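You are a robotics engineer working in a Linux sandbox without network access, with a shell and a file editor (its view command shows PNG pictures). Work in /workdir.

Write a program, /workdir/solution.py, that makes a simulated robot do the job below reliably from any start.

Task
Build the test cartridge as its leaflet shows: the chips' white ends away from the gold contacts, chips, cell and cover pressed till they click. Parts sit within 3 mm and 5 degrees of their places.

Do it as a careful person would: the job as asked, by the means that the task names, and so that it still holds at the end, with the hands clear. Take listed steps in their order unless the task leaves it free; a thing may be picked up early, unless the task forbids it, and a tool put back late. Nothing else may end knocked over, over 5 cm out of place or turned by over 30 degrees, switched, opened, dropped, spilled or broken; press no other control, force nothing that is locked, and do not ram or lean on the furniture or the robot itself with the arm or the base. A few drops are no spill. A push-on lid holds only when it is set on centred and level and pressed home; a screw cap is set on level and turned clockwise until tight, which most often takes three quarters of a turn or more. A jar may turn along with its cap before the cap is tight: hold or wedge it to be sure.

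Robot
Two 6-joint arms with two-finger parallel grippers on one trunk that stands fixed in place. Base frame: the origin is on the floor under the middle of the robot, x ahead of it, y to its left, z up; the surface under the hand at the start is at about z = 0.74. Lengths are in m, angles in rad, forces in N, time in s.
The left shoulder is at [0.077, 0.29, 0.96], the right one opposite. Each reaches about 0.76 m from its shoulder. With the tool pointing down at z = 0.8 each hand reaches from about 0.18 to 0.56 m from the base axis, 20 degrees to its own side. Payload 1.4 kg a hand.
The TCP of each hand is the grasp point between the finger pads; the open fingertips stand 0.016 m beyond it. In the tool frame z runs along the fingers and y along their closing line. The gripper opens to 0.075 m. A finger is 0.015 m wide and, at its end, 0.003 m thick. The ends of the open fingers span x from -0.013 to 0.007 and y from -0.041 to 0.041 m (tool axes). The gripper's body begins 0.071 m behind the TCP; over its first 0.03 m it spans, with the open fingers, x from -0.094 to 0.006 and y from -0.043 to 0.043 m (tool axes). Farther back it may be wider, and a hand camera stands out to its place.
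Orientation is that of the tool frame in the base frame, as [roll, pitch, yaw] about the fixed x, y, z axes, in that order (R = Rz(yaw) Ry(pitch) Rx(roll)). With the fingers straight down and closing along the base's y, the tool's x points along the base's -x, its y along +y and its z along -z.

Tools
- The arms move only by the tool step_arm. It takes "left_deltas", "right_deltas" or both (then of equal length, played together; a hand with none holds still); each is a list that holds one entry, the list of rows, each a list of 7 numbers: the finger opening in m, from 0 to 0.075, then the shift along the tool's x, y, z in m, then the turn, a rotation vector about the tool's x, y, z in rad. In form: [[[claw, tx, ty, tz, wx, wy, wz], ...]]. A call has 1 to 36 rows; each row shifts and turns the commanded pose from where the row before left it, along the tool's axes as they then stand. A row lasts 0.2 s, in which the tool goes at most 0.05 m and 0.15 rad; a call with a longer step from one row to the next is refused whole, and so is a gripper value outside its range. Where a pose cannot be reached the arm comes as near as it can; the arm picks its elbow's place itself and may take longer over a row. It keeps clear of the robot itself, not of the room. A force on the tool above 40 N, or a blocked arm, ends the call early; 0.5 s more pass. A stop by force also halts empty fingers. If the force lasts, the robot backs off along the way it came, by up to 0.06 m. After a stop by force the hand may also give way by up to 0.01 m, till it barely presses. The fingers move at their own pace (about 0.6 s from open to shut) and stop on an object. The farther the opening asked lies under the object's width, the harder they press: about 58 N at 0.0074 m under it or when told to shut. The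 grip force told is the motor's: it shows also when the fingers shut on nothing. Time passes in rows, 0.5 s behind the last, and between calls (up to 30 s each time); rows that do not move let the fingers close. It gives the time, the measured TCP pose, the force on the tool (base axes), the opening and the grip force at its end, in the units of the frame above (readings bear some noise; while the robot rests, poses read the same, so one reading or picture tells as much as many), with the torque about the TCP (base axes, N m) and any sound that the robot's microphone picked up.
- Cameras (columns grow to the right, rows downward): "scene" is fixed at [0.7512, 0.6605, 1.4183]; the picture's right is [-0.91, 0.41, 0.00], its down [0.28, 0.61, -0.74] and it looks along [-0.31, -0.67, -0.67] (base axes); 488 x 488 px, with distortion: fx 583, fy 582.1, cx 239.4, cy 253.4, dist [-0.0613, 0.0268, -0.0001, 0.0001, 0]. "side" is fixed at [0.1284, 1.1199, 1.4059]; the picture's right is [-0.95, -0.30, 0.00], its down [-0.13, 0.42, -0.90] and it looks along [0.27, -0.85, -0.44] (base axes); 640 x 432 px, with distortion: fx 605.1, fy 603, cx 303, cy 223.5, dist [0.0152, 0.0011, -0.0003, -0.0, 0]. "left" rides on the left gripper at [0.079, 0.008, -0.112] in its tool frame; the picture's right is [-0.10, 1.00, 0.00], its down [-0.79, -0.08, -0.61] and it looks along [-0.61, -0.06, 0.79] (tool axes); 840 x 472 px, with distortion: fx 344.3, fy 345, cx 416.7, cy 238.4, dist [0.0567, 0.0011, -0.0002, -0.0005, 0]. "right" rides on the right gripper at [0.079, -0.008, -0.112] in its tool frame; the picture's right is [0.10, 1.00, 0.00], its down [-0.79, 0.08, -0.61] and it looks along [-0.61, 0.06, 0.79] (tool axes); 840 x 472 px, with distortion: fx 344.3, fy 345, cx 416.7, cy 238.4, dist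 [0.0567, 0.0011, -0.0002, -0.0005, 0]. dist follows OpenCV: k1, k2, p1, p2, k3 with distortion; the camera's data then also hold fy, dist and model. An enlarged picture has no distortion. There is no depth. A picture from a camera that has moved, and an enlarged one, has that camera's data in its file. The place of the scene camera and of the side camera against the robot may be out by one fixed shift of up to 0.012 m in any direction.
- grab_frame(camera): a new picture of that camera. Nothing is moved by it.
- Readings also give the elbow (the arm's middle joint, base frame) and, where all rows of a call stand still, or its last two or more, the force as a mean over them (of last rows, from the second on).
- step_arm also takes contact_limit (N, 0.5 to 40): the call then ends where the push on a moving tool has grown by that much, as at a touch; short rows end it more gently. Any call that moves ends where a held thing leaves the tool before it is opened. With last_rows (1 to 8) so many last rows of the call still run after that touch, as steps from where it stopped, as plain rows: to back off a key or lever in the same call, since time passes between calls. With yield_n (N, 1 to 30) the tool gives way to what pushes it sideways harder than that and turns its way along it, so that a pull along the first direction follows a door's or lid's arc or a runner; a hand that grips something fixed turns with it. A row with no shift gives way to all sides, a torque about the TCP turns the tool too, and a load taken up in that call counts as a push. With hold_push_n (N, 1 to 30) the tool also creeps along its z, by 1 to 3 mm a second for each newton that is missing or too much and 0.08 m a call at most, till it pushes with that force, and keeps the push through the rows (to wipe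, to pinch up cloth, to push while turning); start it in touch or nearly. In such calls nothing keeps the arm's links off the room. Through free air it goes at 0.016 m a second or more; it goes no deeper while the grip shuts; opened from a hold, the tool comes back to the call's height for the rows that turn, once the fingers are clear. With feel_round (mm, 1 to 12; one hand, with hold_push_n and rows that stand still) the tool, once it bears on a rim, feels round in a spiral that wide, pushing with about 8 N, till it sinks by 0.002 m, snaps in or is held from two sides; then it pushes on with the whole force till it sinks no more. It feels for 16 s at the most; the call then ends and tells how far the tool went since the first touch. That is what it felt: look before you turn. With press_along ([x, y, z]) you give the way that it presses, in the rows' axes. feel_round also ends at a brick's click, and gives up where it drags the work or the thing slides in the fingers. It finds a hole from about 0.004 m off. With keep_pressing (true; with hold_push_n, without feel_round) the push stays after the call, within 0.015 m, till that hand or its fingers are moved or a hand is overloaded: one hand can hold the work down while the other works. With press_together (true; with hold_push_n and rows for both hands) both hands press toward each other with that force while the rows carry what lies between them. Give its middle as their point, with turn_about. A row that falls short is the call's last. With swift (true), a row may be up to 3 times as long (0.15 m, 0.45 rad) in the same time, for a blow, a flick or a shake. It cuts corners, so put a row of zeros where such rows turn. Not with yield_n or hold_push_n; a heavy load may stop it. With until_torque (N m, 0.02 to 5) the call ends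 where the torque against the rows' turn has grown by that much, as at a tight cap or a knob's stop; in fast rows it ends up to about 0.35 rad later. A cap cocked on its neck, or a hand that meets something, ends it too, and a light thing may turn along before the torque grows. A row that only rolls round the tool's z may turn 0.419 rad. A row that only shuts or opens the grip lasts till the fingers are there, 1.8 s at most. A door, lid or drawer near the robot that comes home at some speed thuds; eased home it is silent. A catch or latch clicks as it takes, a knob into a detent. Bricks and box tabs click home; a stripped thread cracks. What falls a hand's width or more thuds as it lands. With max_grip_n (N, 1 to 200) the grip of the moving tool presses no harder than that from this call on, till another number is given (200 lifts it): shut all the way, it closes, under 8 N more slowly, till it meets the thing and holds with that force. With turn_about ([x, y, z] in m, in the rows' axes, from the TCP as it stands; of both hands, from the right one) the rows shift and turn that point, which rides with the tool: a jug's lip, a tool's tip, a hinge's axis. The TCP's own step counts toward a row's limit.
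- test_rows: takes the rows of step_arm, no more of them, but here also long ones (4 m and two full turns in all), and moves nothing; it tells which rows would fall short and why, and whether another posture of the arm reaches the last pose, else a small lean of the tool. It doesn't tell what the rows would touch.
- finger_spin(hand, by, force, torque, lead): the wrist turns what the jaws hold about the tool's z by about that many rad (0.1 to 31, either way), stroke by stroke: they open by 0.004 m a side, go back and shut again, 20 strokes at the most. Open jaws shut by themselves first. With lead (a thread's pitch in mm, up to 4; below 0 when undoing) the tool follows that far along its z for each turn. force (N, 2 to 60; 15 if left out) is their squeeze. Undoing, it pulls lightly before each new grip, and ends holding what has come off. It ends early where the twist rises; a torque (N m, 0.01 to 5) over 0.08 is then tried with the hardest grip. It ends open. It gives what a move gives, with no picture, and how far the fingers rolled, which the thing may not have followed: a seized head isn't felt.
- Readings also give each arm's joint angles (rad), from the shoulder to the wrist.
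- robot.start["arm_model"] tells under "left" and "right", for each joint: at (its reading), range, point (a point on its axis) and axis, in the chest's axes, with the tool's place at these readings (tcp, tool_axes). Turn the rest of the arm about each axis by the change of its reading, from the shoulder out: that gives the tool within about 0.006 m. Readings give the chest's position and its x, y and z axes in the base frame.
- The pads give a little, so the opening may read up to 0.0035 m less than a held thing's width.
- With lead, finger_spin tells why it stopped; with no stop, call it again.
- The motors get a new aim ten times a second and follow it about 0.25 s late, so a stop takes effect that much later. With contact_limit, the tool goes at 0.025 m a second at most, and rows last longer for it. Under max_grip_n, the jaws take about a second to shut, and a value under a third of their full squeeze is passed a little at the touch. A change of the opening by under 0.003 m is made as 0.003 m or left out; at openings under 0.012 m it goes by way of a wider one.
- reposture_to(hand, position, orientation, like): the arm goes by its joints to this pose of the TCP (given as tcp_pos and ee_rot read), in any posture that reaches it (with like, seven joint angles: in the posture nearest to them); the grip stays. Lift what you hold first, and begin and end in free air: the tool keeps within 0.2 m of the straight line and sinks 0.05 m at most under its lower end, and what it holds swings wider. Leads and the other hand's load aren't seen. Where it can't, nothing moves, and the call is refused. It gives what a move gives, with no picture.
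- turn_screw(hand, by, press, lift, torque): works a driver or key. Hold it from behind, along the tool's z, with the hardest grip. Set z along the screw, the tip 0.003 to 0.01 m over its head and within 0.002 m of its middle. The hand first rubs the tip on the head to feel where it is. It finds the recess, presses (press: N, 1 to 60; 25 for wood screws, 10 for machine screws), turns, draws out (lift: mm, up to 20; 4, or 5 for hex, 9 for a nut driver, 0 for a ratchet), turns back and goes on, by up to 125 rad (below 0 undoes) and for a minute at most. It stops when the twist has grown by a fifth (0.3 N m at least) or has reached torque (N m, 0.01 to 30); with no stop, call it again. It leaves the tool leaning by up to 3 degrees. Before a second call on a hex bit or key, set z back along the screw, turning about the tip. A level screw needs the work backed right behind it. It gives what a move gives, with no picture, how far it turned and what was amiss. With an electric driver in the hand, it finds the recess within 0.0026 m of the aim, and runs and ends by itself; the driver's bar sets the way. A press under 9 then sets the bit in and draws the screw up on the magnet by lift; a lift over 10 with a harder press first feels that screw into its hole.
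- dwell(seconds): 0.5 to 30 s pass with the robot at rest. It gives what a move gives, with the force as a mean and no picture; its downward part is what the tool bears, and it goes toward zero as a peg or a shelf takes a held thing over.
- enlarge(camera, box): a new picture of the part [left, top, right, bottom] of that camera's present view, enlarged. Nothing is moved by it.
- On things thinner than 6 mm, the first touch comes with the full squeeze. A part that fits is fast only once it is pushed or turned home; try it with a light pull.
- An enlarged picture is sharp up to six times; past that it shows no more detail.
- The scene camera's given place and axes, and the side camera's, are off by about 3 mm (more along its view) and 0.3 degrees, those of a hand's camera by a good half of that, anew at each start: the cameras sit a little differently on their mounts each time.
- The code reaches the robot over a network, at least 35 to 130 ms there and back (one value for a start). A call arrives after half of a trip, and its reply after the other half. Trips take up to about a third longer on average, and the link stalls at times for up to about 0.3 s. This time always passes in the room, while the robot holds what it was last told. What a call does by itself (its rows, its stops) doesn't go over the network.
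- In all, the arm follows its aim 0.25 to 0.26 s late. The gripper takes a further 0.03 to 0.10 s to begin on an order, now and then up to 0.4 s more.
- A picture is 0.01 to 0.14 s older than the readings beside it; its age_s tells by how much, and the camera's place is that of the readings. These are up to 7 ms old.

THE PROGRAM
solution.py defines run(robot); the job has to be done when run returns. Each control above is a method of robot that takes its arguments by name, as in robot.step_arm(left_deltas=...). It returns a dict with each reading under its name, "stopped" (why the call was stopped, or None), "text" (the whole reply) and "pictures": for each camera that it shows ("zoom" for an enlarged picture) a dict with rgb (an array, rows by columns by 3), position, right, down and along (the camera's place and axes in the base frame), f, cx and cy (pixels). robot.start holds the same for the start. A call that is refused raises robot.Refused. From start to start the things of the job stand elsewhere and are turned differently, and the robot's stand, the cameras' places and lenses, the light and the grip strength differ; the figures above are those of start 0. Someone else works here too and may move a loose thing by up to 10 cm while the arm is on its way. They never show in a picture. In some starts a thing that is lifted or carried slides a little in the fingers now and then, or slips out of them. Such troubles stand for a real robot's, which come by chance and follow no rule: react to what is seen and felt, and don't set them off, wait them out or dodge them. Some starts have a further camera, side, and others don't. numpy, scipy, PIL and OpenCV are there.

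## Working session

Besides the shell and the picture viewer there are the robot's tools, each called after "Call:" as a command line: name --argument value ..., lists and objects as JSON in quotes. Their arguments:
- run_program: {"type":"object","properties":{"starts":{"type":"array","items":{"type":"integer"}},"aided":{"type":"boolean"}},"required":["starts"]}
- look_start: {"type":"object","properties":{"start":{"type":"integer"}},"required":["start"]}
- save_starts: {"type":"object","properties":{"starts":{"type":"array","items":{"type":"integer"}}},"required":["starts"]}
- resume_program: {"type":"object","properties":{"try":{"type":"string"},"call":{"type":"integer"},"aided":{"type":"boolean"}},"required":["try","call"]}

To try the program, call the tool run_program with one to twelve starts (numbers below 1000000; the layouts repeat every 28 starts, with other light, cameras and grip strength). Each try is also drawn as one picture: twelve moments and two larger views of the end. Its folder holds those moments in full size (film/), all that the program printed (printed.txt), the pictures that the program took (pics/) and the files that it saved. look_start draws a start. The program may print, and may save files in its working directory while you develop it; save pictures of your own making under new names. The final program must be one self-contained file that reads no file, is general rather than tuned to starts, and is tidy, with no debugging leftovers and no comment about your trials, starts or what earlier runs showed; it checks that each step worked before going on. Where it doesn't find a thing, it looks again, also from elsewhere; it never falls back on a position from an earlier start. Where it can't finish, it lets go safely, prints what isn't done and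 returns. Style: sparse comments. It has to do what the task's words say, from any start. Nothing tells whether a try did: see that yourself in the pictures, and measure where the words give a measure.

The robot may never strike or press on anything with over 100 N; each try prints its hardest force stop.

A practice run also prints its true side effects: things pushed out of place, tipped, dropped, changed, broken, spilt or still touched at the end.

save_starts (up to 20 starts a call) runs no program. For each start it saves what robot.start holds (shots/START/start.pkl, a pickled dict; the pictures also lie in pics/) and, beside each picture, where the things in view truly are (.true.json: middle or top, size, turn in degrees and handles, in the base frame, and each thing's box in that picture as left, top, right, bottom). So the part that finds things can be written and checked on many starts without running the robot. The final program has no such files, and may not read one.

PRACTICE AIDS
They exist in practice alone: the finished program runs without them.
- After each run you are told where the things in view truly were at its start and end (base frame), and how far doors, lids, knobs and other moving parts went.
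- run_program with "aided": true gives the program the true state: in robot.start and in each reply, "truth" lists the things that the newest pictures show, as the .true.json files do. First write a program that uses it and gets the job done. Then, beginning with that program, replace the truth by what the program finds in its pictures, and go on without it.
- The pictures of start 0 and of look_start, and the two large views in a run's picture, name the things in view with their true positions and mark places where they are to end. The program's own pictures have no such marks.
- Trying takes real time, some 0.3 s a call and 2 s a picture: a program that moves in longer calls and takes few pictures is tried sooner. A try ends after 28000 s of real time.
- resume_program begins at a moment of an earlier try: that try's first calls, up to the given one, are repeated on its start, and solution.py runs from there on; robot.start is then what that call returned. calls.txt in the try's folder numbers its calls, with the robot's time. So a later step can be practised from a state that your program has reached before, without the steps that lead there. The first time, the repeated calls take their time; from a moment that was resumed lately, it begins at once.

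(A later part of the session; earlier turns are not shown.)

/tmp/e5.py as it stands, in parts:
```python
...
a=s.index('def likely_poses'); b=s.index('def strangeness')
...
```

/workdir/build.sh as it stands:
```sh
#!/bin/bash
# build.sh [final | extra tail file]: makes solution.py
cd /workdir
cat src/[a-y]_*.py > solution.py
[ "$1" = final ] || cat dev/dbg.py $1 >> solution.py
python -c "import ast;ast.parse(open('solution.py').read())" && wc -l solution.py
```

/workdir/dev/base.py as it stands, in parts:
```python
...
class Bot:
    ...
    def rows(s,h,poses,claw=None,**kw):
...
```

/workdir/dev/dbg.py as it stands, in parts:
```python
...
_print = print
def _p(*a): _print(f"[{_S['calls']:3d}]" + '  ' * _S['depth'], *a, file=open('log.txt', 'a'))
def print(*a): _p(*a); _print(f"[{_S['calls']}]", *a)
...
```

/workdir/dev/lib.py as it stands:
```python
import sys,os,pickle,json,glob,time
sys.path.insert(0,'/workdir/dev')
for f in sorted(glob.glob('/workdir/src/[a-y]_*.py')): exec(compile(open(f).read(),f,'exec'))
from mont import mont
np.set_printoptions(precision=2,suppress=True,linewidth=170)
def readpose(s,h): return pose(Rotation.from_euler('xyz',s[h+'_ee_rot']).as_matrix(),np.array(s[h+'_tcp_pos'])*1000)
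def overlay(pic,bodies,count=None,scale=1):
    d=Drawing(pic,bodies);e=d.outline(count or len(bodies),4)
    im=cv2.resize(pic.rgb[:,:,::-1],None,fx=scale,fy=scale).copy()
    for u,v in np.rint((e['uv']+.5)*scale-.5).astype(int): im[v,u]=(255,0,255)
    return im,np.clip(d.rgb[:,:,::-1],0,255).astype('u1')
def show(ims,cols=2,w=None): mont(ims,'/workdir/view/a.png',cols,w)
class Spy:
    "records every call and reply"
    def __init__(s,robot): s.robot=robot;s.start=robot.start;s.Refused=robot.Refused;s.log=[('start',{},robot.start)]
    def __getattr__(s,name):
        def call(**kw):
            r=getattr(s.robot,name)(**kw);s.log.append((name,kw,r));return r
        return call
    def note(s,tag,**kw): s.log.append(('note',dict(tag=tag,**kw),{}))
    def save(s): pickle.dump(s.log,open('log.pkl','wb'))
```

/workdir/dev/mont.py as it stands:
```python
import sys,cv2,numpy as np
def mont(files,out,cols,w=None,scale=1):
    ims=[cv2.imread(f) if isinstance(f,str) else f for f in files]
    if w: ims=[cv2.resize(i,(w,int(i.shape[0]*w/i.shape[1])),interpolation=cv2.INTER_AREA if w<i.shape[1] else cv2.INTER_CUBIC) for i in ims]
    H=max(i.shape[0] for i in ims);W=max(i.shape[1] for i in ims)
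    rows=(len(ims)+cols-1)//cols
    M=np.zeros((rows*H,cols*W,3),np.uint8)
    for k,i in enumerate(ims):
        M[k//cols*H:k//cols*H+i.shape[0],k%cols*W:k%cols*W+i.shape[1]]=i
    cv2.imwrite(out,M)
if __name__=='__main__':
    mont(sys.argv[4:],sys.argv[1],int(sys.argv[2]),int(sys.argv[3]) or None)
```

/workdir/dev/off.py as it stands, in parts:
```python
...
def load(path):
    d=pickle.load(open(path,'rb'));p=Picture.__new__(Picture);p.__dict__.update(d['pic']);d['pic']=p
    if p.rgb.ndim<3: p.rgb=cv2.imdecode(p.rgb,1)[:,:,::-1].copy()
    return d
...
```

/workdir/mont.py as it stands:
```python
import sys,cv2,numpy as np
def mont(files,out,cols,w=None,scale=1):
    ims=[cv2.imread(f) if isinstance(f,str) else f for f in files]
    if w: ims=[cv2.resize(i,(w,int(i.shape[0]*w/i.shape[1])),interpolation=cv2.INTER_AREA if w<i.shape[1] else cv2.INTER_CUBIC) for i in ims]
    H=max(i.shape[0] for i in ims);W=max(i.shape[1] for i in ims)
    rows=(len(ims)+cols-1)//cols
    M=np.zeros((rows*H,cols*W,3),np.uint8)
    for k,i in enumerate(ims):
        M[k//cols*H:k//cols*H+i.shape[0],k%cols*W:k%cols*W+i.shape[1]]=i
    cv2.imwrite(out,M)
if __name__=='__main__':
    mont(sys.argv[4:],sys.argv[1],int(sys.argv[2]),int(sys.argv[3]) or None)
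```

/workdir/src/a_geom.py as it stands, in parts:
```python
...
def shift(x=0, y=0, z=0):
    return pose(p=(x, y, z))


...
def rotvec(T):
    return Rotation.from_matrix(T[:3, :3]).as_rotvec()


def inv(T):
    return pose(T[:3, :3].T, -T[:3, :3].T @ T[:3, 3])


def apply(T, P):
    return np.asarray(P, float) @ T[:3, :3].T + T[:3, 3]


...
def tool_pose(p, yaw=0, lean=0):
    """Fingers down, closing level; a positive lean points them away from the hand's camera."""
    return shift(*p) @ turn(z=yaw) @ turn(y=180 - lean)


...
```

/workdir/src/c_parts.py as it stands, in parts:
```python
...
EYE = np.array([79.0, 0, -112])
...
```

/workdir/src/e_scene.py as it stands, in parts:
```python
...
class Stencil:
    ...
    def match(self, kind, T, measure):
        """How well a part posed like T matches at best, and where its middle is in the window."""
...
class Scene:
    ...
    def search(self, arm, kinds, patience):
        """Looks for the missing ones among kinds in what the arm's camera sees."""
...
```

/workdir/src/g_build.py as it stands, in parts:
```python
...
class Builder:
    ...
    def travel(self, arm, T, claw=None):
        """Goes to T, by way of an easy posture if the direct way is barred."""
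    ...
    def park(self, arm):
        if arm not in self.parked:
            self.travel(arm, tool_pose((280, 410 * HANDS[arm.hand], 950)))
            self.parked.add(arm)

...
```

```bash
cd /workdir; awk '/^\[1[6-9][0-9]\]|^\[2[0-9][0-9]\]|^\[3[0-2][0-9]\]/' runs/062_start150/log.txt | cut -c1-420; echo; for s in 132 141 146 150; do echo "== $s"; grep -B4 -A9 "not where it was" runs/062_start$s/log.txt | grep "PICK\|FOUND\|Trouble\|find\|kit\|LAY\|INSERT" | cut -c1-140; done
```

```text
[161]   look again right wide [-5.  -2.7  1.8 -0.   0.2 -0.6] 0.79 222
[164]   read True big chip -> picture chip [-0.9 -5.6 -1.1  0.   0.7 -1.5]
[164]   close right w 15.8 [310.2 -71.8 859.6] yaw 77 tilt 106
[166]   find picture chip True [ 3.   3.2 -1.5  1.6 -0.5  0.9] 0.96 264
[168]   home 2 [-5.2 -3.7  3.5] [ 0.6 -0.5  0.2  0.2 -0.  -0.1] look 0.78
[171]   gripped 13.5 [-0.1  0.2 -0.7 -0.   0.1  0.2]
[175] LAY_DOWN picture chip [318.2 -46.2 859. ] yaw 80 tilt 100 t=239 real=429
[184] PICK picture chip [317.2 -45.8 742. ] yaw -15 tilt 1 t=251 real=448
[187]   look left wide [ 0.3  3.3 -3.1  0.6  0.2 -0.3] 0.85 641
[190]   close left w 15.8 [315.5 -45.6 763.2] yaw -15 tilt 160
[222]   home 16 [2.5 2.4 7.5] [2.1 1.4 7.7] [0.3 0.4 9.5] [ 0.1 -0.   9. ] [ 0.2 -0.3  9.7] [0.2 0.5 9.3] [ 0.2 -0.3  9.4] [ 0.3 -0.5  9.4] [-0.3 -0.6  9.3] [-0.3 -0.2  8.7] [ 0.1 -0.4  8.4] [-0.   0.6  7.9] [ 0.4 -0.1  9.8] [ 0.2 -0.1  9.3] [-0.8 -0.3  9.4] [-0.2 -0.3  9.  -0.2 -0.  -0.1] look 0.86
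[222]   gripped 25.6 [-0.2 -0.2 16.1 -0.2 -0.  -0.1]
[222] Trouble: the hand does not come to its place
[222] RECOVER t=304 real=509
[225]   RESTATE
[226] kit [533.8  23.4 751. ] yaw -0 tilt 0 -0.0
[226] PICK picture chip [316.4 -47.6 741.4] yaw -15 tilt 0 t=312 real=519
[229]   close left w 15.8 [315.4 -46.  763.3] yaw -15 tilt 160
[261]   home 16 [1.9 2.1 7.8] [1.  0.9 8.2] [0.2 0.9 8.9] [ 0.7 -0.3  8.9] [-0.   0.2  8.9] [0.3 0.3 8.7] [-0.1  0.1  9.7] [-0.5  0.2  9. ] [-0.   0.1  8.7] [-0.6  0.1  8.9] [0.3 0.1 8.2] [0.3 0.2 8.5] [0.2 0.3 8.8] [0.2 0.2 8.5] [-0.1  0.1  8.8] [-0.3  0.2  7.9  0.1  0.2 -0.1] look 0.86
[261]   gripped 25.6 [-0.3  0.2 15.   0.1  0.2 -0.1]
[261] Trouble: the hand does not come to its place
[261] RECOVER t=357 real=581
[264]   RESTATE
[265] kit [533.4  23.3 751. ] yaw -0 tilt 0 -0.0
[265] ORIENT t=365 real=587
[267]   look right wide [ 6.  10.   2.3  1.8 -2.2 -0.7] 0.84 888
[272]   look left wide [10.5 19.1 -8.8  3.3  4.7 -0.7] 0.85 892
[274] PICK picture chip [316.7 -48.4 741.6] yaw -15 tilt 0 t=382 real=602
[274]   DISLODGE picture chip [316.7 -48.4 741.6] yaw -15 tilt 0 t=382 real=602
[276]     look left wide [ 8.2 10.   4.3  0.3  2.   0.7] 0.90 713
[283]     home 2 [-0.8  2.4  3.4] [-0.6  0.7  1.4  0.1  0.5 -0. ] look 0.91
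[285] Trouble: the picture chip could not be gripped where it lay
[285] RECOVER t=397 real=620
[288] kit [533.8  23.5 751. ] yaw -0 tilt 0 -0.1
[289] search right [297.  -46.3 903.3] yaw 0 tilt 175
[291] find picture chip False [ 1.9 -0.2 -1.4  0.8 -0.5 -9.4] 0.31 101
[292] FOUND picture chip [334.8 -41.5 740.4] yaw -25 tilt 1
[292] identify picture chip [331.3 -40.5 740. ] True (1.1s)
[292] PICK picture chip [334.8 -41.5 740.4] yaw -25 tilt 1 t=409 real=635
[296]   close left w 15.8 [331.3 -40.9 764.4] yaw -24 tilt 155
[298]   home 1  [ 0.9  0.3  1.2 -0.   0.2  0.3] look 0.84
[301]   gripped 13.3 [1.  0.8 0.7 0.  0.1 0.3]
[303] INSERT picture chip [333.1 -41.4 756.5] yaw -24 tilt 1 t=428 real=655
[305]   look left wide [-1.2 -7.7  1.8 -0.4 -0.7 -0.3] 0.80 1908
[314]   home 3 [0.7 0.6 2.3] [0.7 0.7 0.6] [ 0.2 -0.   0.6 -0.2 -0.3 -0.2] look 0.85
[316]   misfit [0.3 4.8 0.6] [ 0.3  0.   4.8 -0.2 -0.6 -0.2]
[323]   *** heard: snap

== 132
[161]   find memory chip False [ 0. -0. -0. -0. -0. -0.] 0.00 0
[163]   find memory chip False [ 5.8 -0.7 -1.  -0.  -0.   3.2] 0.00 0
[163] Trouble: the memory chip is not where it was
[166] kit [534.2 -80.8 751. ] yaw -0 tilt 0 -0.2
[169] find memory chip False [-2.4  1.9 -4.6 -3.2  0.  -0.4] 0.29 63
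[170] find memory chip False [ 0. -0. -0. -0. -0. -0.] 0.00 0
[171] FOUND memory chip [361.5   8.7 740.7] yaw 89 tilt 1
[171] PICK memory chip [361.5   8.7 740.7] yaw 89 tilt 1 t=215 real=382
== 141
[ 54] PICK memory chip [551.8 292.1 751.1] yaw 10 tilt 0 t=76 real=149
[ 57]   find memory chip False [-1.8  4.2 -1.1 -0.4  0.3 -9.5] 0.11 17
[ 59]   find memory chip False [ 0.5  4.1 -1.  -0.3  0.4 -9.6] 0.11 20
[ 59] Trouble: the memory chip is not where it was
[ 62] kit [512.8  26.  751. ] yaw 0 tilt 0 0.2
[ 65] find memory chip False [-2.5  3.3 -0.3  3.8 -5.7  0.8] 0.14 45
[ 66] find memory chip False [-0.  -0.  -0.  -0.3  0.3 -0. ] 0.00 0
[ 67] FOUND memory chip [507.8 260.8 751.4] yaw 7 tilt 1
[ 67] PICK memory chip [507.8 260.8 751.4] yaw 7 tilt 1 t=93 real=183
== 146
[124] PICK program chip [513.3 317.4 740.1] yaw -11 tilt 0 t=152 real=296
[127]   find program chip False [-0.4 -3.1  3.7 22.7  2.   5.3] 0.19 39
[129]   find program chip False [-3.9 -2.8  4.  22.2  3.6  3.9] 0.11 11
[129] Trouble: the program chip is not where it was
[132] kit [532.9  24.4 751. ] yaw 0 tilt 0 0.1
[135] find program chip False [-0.8  1.1 -1.5 -0.  -0.2  0.5] 0.08 38
[136] find program chip False [-0.1 -0.6 -0.   0.1  0.2 -0.4] 0.00 0
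[137] FOUND program chip [564.3 381.5 740.1] yaw -7 tilt 0
[137] PICK program chip [564.3 381.5 740.1] yaw -7 tilt 0 t=168 real=324
== 150
[403] PICK cover [ 581.5 -161.1  752.1] yaw 0 tilt 0 t=545 real=901
[406]   find cover False [-0.7 -6.5 -1.3 -0.6  0.4  1.5] 0.19 89
[408]   find cover False [-0.7 -7.  -0.9 -0.7  0.3  1.5] 0.18 62
[408] Trouble: the cover is not where it was
[411] kit [534.1  23.5 751. ] yaw -0 tilt 0 -0.0
[414] find cover False [-0.4 -0.9 -0.5  0.2 -1.  -0.4] 0.16 122
[415] find cover False [ 0.1 -0.2 -1.   0.   0.2  1.7] 0.21 158
[416] FOUND cover [ 579.8 -112.9  751.2] yaw 2 tilt 0
[416] PICK cover [ 579.8 -112.9  751.2] yaw 2 tilt 0 t=561 real=936
```

```bash
cd /workdir; R=runs/062_start150; ls $R/film; ls $R | grep -v "jpg\|pkl"; rm -f view/a.png; python mont.py view/a.png 2 800 $R/o222_*.jpg $(ls $R/film/*.png | sed -n '7,8p'); cd dev; python - <<'EOF'
from off import *
for c in (184,222,226,261):
    st=pickle.load(open(f'/workdir/runs/062_start150/s{c:03d}.pkl','rb')); r=st['readings']; a=st['arms']['left']
    print(c, r['left_tcp_pos'], r['left_wrist_force'], r['left_joint angles'], r['left_elbow'], 'aim',a['aim'][:3,3],'T',a['T'][:3,3], r['right_tcp_pos'])
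    if c==222: print(r['text'])
EOF
```

```text
00_0s.png
01_22s.png
02_64s.png
03_95s.png
04_120s.png
05_176s.png
06_222s.png
07_310s.png
08_365s.png
09_450s.png
10_588s.png
11_634s.png
calls.txt
film
film.png
log.txt
pics
printed.txt
solution.py
[0] 184 [0.2706, 0.4115, 0.9532] [-0.6, 0.0, -0.1] [-0.417, -0.058, 0.0, 1.977, 1.127, 1.567, -0.401] [0.064, 0.3019, 1.224] aim [270.   412.39 952.73] T [280.54 409.09 950.3 ] [0.31, -0.054, 0.7796]
[0] 222 [0.2965, -0.0792, 0.7933] [0.1, 0.4, 0.8] [1.035, 0.646, 0.0, 1.751, 0.375, 1.81, 0.757] [0.151, 0.1461, 1.1711] aim [294.05 -79.63 717.  ] T [314.07 -47.23 780.08] [0.2738, -0.4106, 0.9501]
[0] 3.99 times; it has an f, cx and cy of its own
[0] 226 [0.2709, 0.4136, 0.9527] [1.3, -0.4, 2.1] [-0.422, -0.052, 0.0, 1.974, 1.127, 1.573, -0.405] [0.066, 0.302, 1.224] aim [270.32 413.2  952.78] T [280.63 410.46 949.9 ] [0.2738, -0.4106, 0.9502]
[0] 261 [0.2965, -0.0792, 0.7922] [-1.3, 2.0, 1.2] [1.035, 0.651, 0.0, 1.745, 0.38, 1.81, 0.759] [0.152, 0.1451, 1.1699] aim [294.98 -80.99 718.49] T [314.25 -47.6  779.17] [0.2737, -0.4106, 0.9502]
```

View /workdir/view/a.png

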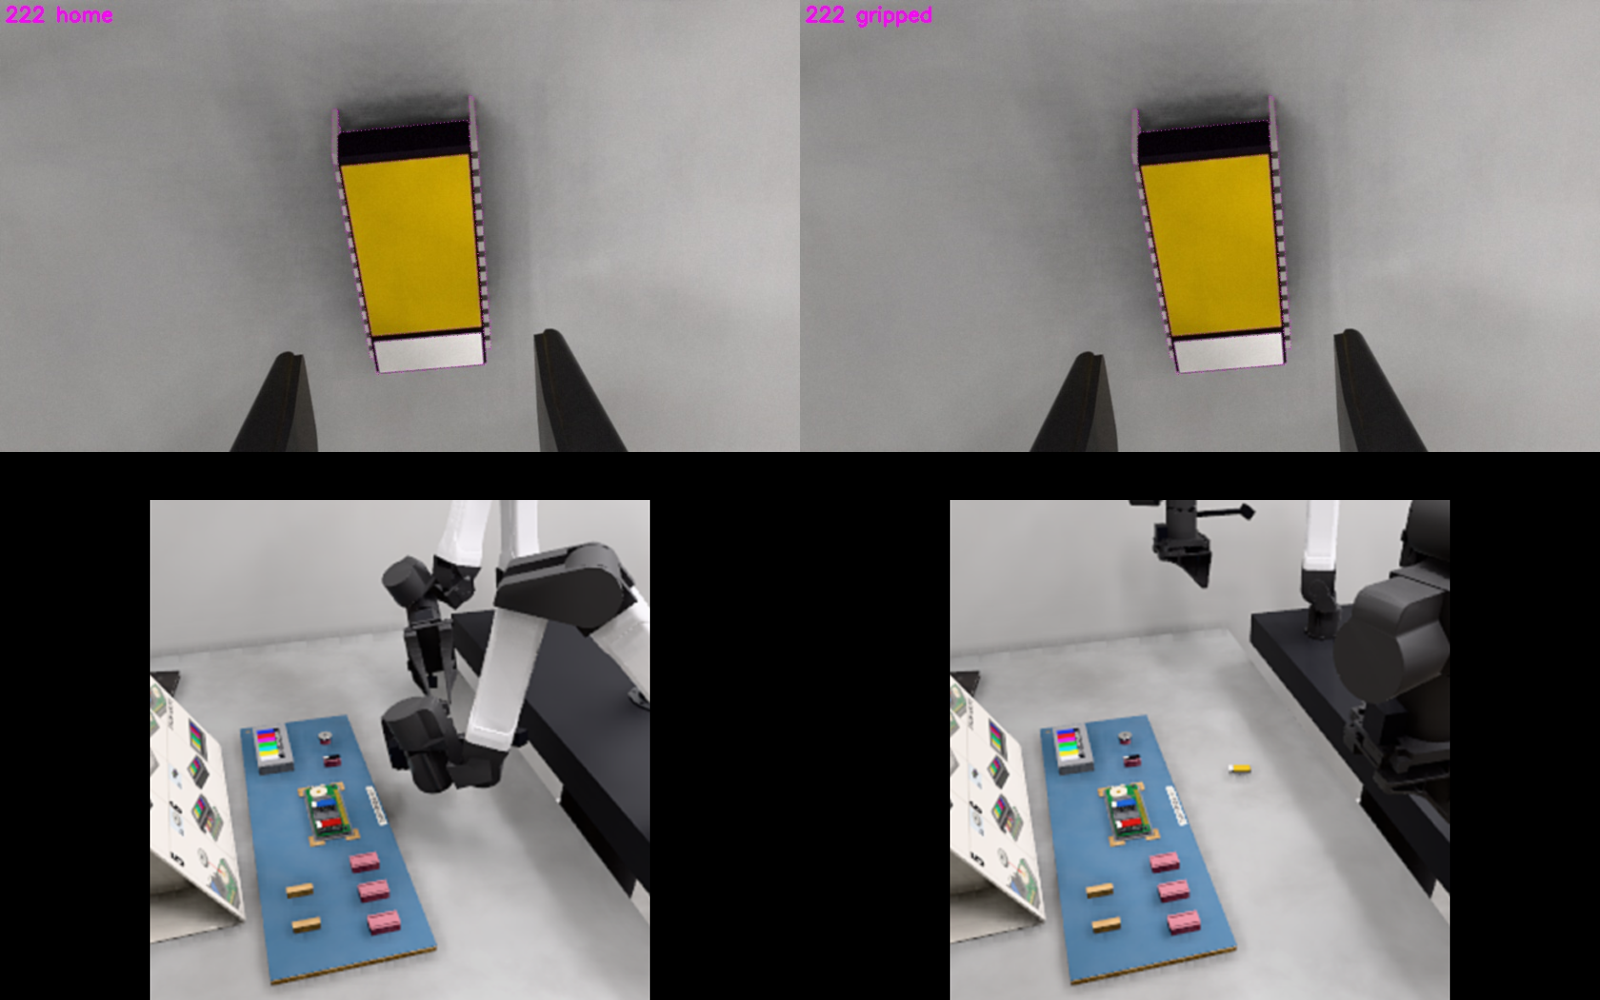

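```bash
cd /workdir; python - <<'EOF'
import glob,json,numpy as np
v=[]
for f in glob.glob('runs/0[456]*/pics/*.json'):
    if 'scene' in f or 'side' in f: continue
    p=json.load(open(f))['position']
    if p[2]<.93 and p[0]<.215: v.append((f.split('/')[1],*p))
import collections
d=collections.defaultdict(list)
for r,*p in v: d[r].append(p)
for r,P in sorted(d.items(),key=lambda x:min(p[0] for p in x[1]))[:22]:
    P=np.array(P)*1000; print(r,len(P),'minx',P[P[:,0].argmin()].round(),'lowest',P[P[:,2].argmin()].round())
EOF
grep -l "does not come" runs/0[456]*/printed.txt
```

```text
060_start130 5 minx [178.  22. 869.] lowest [178.  22. 869.]
043_start46 4 minx [179.  15. 868.] lowest [179.  15. 868.]
062_start150 42 minx [186. -35. 862.] lowest [206. -10. 837.]
062_start148 4 minx [ 198. -127.  839.] lowest [ 198. -127.  839.]
055_start120 4 minx [ 198. -124.  845.] lowest [ 199. -125.  838.]
050_start92 4 minx [ 198. -126.  844.] lowest [ 198. -125.  837.]
048_start64 4 minx [ 199. -127.  847.] lowest [ 200. -127.  840.]
060_start129 4 minx [201. -37. 906.] lowest [214. -12. 892.]
060_start128 5 minx [206. -17. 877.] lowest [207. -18. 864.]
048_start67 5 minx [213. -49. 830.] lowest [213. -49. 830.]
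runs/062_start150/printed.txt
```

```bash
cd /workdir; cat > /tmp/tail.py <<'EOF'

def run(robot):
    b = Builder(robot); arm = b.arms['left']
    b.park(b.arms['right']); b.travel(arm, tool_pose((380, 60, 850), 0, 10), 25)
    first = True
    for y in (-80, 20, 150, 300):
        for z in (770, 795):
            for yaw, lean in ((0, 0), (0, 20), (-15, 23), (0, 35), (45, 20), (-45, 20), (-90, 20), (90, 20), (0, -15)):
                T = tool_pose((370, y, z), yaw, lean); rows = []; A = arm.aim
                poses = [shift(-5 * k) @ T for k in range(34)]
                for B in poses:
                    d = inv(A) @ B; rows.append([.025, *(d[:3, 3] / 1000).round(4).tolist(), *rotvec(d).round(4).tolist()]); A = B
                try: t = robot.test_rows(left_deltas=[rows])['text']
                except robot.Refused as e: t = str(e)
                if first: _print(t[:1500]); first = False
                _p(y, z, yaw, lean, '|', t[:420].replace('\n', ' '))
EOF
./build.sh /tmp/tail.py
```

```text
2455 solution.py
```

Call:
run_program --starts '[150]'

```text
start 150: the program ran to its end; ended at 16 s after 74 calls; force stops 0; side effects: none; picture: runs/063_start150/film.png
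truly, at the start (base frame, m): cartridge board middle [0.573, 0.205, 0.767], turned -90.0 degrees; program chip middle [0.517, 0.198, 0.756], turned 44.0 degrees; picture chip middle [0.387, 0.095, 0.745], turned 2.0 degrees; memory chip middle [0.429, 0.217, 0.756], turned -158.0 degrees; logic chip middle [0.48, -0.105, 0.763], turned -90.0 degrees; coin cell middle [0.48, -0.175, 0.763], turned -90.0 degrees; cartridge cover middle [0.573, -0.165, 0.761], turned -90.0 degrees
truly, at the end (base frame, m): cartridge board middle [0.573, 0.205, 0.767], turned -90.0 degrees; program chip middle [0.517, 0.198, 0.756], turned 44.0 degrees; picture chip middle [0.387, 0.095, 0.745], turned 2.0 degrees; memory chip middle [0.429, 0.217, 0.756], turned -158.0 degrees; logic chip middle [0.48, -0.105, 0.763], turned -90.0 degrees; coin cell middle [0.48, -0.175, 0.763], turned -90.0 degrees; cartridge cover middle [0.573, -0.165, 0.761], turned -90.0 degrees; cartridge bottom shell middle [0.51, 0.02, 0.757], turned -90.0 degrees; cartridge kit board middle [0.525, 0.02, 0.751], turned -90.0 degrees; cartridge leaflet middle [0.751, -0.008, 0.873], turned -88.0 degrees
every row is in reach
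```

```bash
cd /workdir; cut -c7-330 runs/063_start150/log.txt | grep "|" | head -40
```

```text
-80 770 0 0 | every row is in reach
-80 770 0 20 | left hand would fall short: row 16, 17, 18, 19, 20, 21, 22, 23, 24, 25, 26, 27, 28, 29, 30, 31, 32, 33, 34 (row 16: the arm would meet the robot's body; short by 0.007 m and 0.0 rad; no clear posture reaches the last pose from here; it does with the tool turned by [0.0, 0.262, 0.0] rad about the base axes)
-80 770 -15 23 | left hand would fall short: row 16, 17, 18, 19, 20, 21, 22, 23, 24, 25, 26, 27, 28, 29, 30, 31, 32, 33, 34 (row 16: the arm would meet the robot's body; short by 0.006 m and 0.0 rad; no clear posture reaches the last pose from here; it does with the tool turned by [0.07, 0.244, 0.0] rad about the base axes
-80 770 0 35 | left hand would fall short: row 13, 14, 15, 16, 17, 18, 19, 20, 21, 22, 23, 24, 25, 26, 27, 28, 29, 30, 31, 32, 33, 34 (row 13: the arm would meet the robot's body; short by 0.008 m and 0.0 rad; no clear posture reaches the last pose from here; it does with the tool turned by [0.0, 0.524, 0.0] rad about the 
-80 770 45 20 | left hand would fall short: row 21, 22, 23, 24, 25, 26, 27, 28, 29, 30, 31, 32, 33, 34 (row 21: the arm would meet the robot's body; short by 0.003 m and 0.0 rad; no clear posture reaches the last pose from here; it does with the tool turned by [-0.192, 0.192, 0.0] rad about the base axes)
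-80 770 -45 20 | left hand would fall short: row 24, 25, 26, 27, 28, 29, 30, 31, 32, 33, 34 (row 24: the arm would meet the robot's body; short by 0.005 m and 0.0 rad; no clear posture reaches the last pose from here; it does with the tool turned by [0.192, 0.192, 0.0] rad about the base axes)
-80 770 -90 20 | every row is in reach
-80 770 90 20 | left hand would fall short: row 1, 2, 3, 4, 5, 6, 7, 8, 9, 10, 11, 12, 13, 14, 15, 16, 17, 18, 19, 20, 21, 22, 23, 24, 25, 26, 27, 28, 29, 30, 31, 32, 33, 34 (row 1: joint 6 at its end (1 is at the shoulder); short by 0.039 m and 0.384 rad; no clear posture reaches the last pose from here)
-80 770 0 -15 | left hand would fall short: row 1, 2, 3, 4, 5, 6, 7 (row 1: joint 4 at its end (1 is at the shoulder); short by 0.029 m and 0.07 rad; another posture of the arm reaches the last pose)
-80 795 0 0 | every row is in reach
-80 795 0 20 | every row is in reach
-80 795 -15 23 | left hand would fall short: row 20, 21, 22, 23, 24, 25, 26, 27, 28, 29, 30, 31, 32, 33, 34 (row 20: the arm would meet the robot's body; short by 0.008 m and 0.0 rad; no clear posture reaches the last pose from here; it does with the tool turned by [-0.122, 0.227, -0.07] rad about the base axes)
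-80 795 0 35 | left hand would fall short: row 13, 14, 15, 16, 17, 18, 19, 20, 21, 22, 23, 24, 25, 26, 27, 28, 29, 30, 31, 32, 33, 34 (row 13: the arm would meet the robot's body; short by 0.008 m and 0.0 rad; no clear posture reaches the last pose from here; it does with the tool turned by [0.0, 0.262, 0.0] rad about the 
-80 795 45 20 | every row is in reach
-80 795 -45 20 | every row is in reach
-80 795 -90 20 | every row is in reach
-80 795 90 20 | left hand would fall short: row 1, 2, 3, 4, 5, 6, 7, 8, 9, 10, 11, 12, 13, 14, 15, 16, 17, 18, 19, 20, 21, 22, 23, 24, 25, 26, 27, 28, 29, 30, 31, 32, 33, 34 (row 1: joint 6 at its end (1 is at the shoulder); short by 0.037 m and 0.384 rad; no clear posture reaches the last pose from here)
-80 795 0 -15 | left hand would fall short: row 1, 2, 3, 4, 5, 6, 7, 8 (row 1: joint 4 at its end (1 is at the shoulder); short by 0.03 m and 0.087 rad; another posture of the arm reaches the last pose)
20 770 0 0 | every row is in reach
20 770 0 20 | left hand would fall short: row 16, 17, 18, 19, 20, 21, 22, 23, 24, 25, 26, 27, 28, 29, 30, 31, 32, 33, 34 (row 16: the arm would meet the robot's body; short by 0.007 m and 0.0 rad; no clear posture reaches the last pose from here; it does with the tool turned by [0.0, 0.262, 0.0] rad about the base axes)
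20 770 -15 23 | left hand would fall short: row 16, 17, 18, 19, 20, 21, 22, 23, 24, 25, 26, 27, 28, 29, 30, 31, 32, 33, 34 (row 16: the arm would meet the robot's body; short by 0.006 m and 0.0 rad; no clear posture reaches the last pose from here; it does with the tool turned by [0.07, 0.244, 0.0] rad about the base axes)
20 770 0 35 | left hand would fall short: row 12, 13, 14, 15, 16, 17, 18, 19, 20, 21, 22, 23, 24, 25, 26, 27, 28, 29, 30, 31, 32, 33, 34 (row 12: the arm would meet the robot's body; short by 0.003 m and 0.0 rad; no clear posture reaches the last pose from here; it does with the tool turned by [0.0, 0.524, 0.0] rad about t
20 770 45 20 | left hand would fall short: row 21, 22, 23, 24, 25, 26, 27, 28, 29, 30, 31, 32, 33, 34 (row 21: the arm would meet the robot's body; short by 0.003 m and 0.0 rad; no clear posture reaches the last pose from here; it does with the tool turned by [-0.192, 0.192, 0.0] rad about the base axes)
20 770 -45 20 | left hand would fall short: row 24, 25, 26, 27, 28, 29, 30, 31, 32, 33, 34 (row 24: the arm would meet the robot's body; short by 0.005 m and 0.0 rad; no clear posture reaches the last pose from here; it does with the tool turned by [0.192, 0.192, 0.0] rad about the base axes)
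20 770 -90 20 | every row is in reach
20 770 90 20 | left hand would fall short: row 1, 2, 3, 4, 5, 6, 7, 8, 9, 10, 11, 12, 13, 14, 15, 16, 17, 18, 19, 20, 21, 22, 23, 24, 25, 26, 27, 28, 29, 30, 31, 32, 33, 34 (row 1: joint 6 at its end (1 is at the shoulder); short by 0.016 m and 0.262 rad; no clear posture reaches the last pose from here)
20 770 0 -15 | every row is in reach
20 795 0 0 | every row is in reach
20 795 0 20 | every row is in reach
20 795 -15 23 | left hand would fall short: row 20, 21, 22, 23, 24, 25, 26, 27, 28, 29, 30, 31, 32, 33, 34 (row 20: the arm would meet the robot's body; short by 0.007 m and 0.0 rad; no clear posture reaches the last pose from here; it does with the tool turned by [-0.122, 0.227, -0.07] rad about the base axes)
20 795 0 35 | left hand would fall short: row 12, 13, 14, 15, 16, 17, 18, 19, 20, 21, 22, 23, 24, 25, 26, 27, 28, 29, 30, 31, 32, 33, 34 (row 12: the arm would meet the robot's body; short by 0.003 m and 0.0 rad; no clear posture reaches the last pose from here; it does with the tool turned by [0.0, 0.262, 0.0] rad about t
20 795 45 20 | every row is in reach
20 795 -45 20 | every row is in reach
20 795 -90 20 | every row is in reach
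20 795 90 20 | left hand would fall short: row 1, 2, 3, 4, 5, 6, 7, 8, 9, 10, 11, 12, 13, 14, 15, 16, 17, 18, 19, 20, 21, 22, 23, 24, 25, 26, 27, 28, 29, 30, 31, 32, 33, 34 (row 1: joint 6 at its end (1 is at the shoulder); short by 0.012 m and 0.262 rad; no clear posture reaches the last pose from here)
20 795 0 -15 | every row is in reach
150 770 0 0 | every row is in reach
150 770 0 20 | left hand would fall short: row 16, 17, 18, 19, 20, 21, 22, 23, 24, 25, 26, 27, 28, 29, 30, 31, 32, 33, 34 (row 16: the arm would meet the robot's body; short by 0.007 m and 0.0 rad; no clear posture reaches the last pose from here; it does with the tool turned by [0.0, 0.262, 0.0] rad about the base axes)
150 770 -15 23 | left hand would fall short: row 16, 17, 18, 19, 20, 21, 22, 23, 24, 25, 26, 27, 28, 29, 30, 31, 32, 33, 34 (row 16: the arm would meet the robot's body; short by 0.006 m and 0.0 rad; no clear posture reaches the last pose from here; it does with the tool turned by [0.07, 0.244, 0.0] rad about the base axes
150 770 0 35 | left hand would fall short: row 12, 13, 14, 15, 16, 17, 18, 19, 20, 21, 22, 23, 24, 25, 26, 27, 28, 29, 30, 31, 32, 33, 34 (row 12: the arm would meet the robot's body; short by 0.003 m and 0.0 rad; no clear posture reaches the last pose from here; it does with the tool turned by [0.0, 0.524, 0.0] rad about 
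```

```bash
cd /workdir/dev; python - <<'EOF'
from lib import *
for l in open('/workdir/runs/063_start150/log.txt'):
    m=re.match(r'\[ *\d+\] (\S+) (\S+) (\S+) (\S+) \| (.*)',l)
    if not m: continue
    y,z,yaw,lean=map(int,m.groups()[:4])
    k=re.search(r"row (\d+): the arm would meet the robot's body; short by ([\d.]+)",m[5])
    if y not in(20,300): continue
    if k:
        x=370-5*(int(k[1])-1)+float(k[2])*1000; print(y,z,yaw,lean,'limit x',x,'eye',apply(tool_pose((x,y,z),yaw,lean),EYE+[0,8,0]).round())
    elif 'every' in m[5]: print(y,z,yaw,lean,'free; eye',apply(tool_pose((205,y,z),yaw,lean),EYE).round())
EOF
```

```text
20 770 0 0 free; eye [126.  20. 882.]
20 770 0 20 limit x 302.0 eye [189.  28. 848.]
20 770 -15 23 limit x 301.0 eye [191.  58. 842.]
20 770 0 35 limit x 318.0 eye [189.  28. 816.]
20 770 45 20 limit x 273.0 eye [188. -54. 848.]
20 770 -45 20 limit x 260.0 eye [186. 105. 848.]
20 770 -90 20 free; eye [205. 133. 848.]
20 770 0 -15 free; eye [158.  20. 899.]
20 795 0 0 free; eye [126.  20. 907.]
20 795 0 20 free; eye [ 92.  20. 873.]
20 795 -15 23 limit x 282.0 eye [172.  58. 867.]
20 795 0 35 limit x 318.0 eye [189.  28. 841.]
20 795 45 20 free; eye [125. -60. 873.]
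20 795 -45 20 free; eye [125. 100. 873.]
20 795 -90 20 free; eye [205. 133. 873.]
20 795 0 -15 free; eye [158.  20. 924.]
300 770 0 0 free; eye [126. 300. 882.]
300 770 0 20 limit x 302.0 eye [189. 308. 848.]
300 770 -15 23 limit x 300.0 eye [190. 338. 842.]
300 770 0 35 limit x 319.0 eye [190. 308. 816.]
300 770 45 20 limit x 274.0 eye [189. 226. 848.]
300 770 -45 20 limit x 261.0 eye [187. 385. 848.]
300 770 -90 20 free; eye [205. 413. 848.]
300 770 90 20 free; eye [205. 187. 848.]
300 770 0 -15 free; eye [158. 300. 899.]
300 795 0 0 limit x 211.0 eye [132. 308. 907.]
300 795 0 20 limit x 241.0 eye [128. 308. 873.]
300 795 -15 23 limit x 283.0 eye [173. 338. 867.]
300 795 0 35 limit x 319.0 eye [190. 308. 841.]
300 795 45 20 limit x 208.0 eye [123. 226. 873.]
300 795 -45 20 limit x 208.0 eye [134. 385. 873.]
300 795 -90 20 free; eye [205. 413. 873.]
300 795 90 20 free; eye [205. 187. 873.]
300 795 0 -15 free; eye [158. 300. 924.]
```

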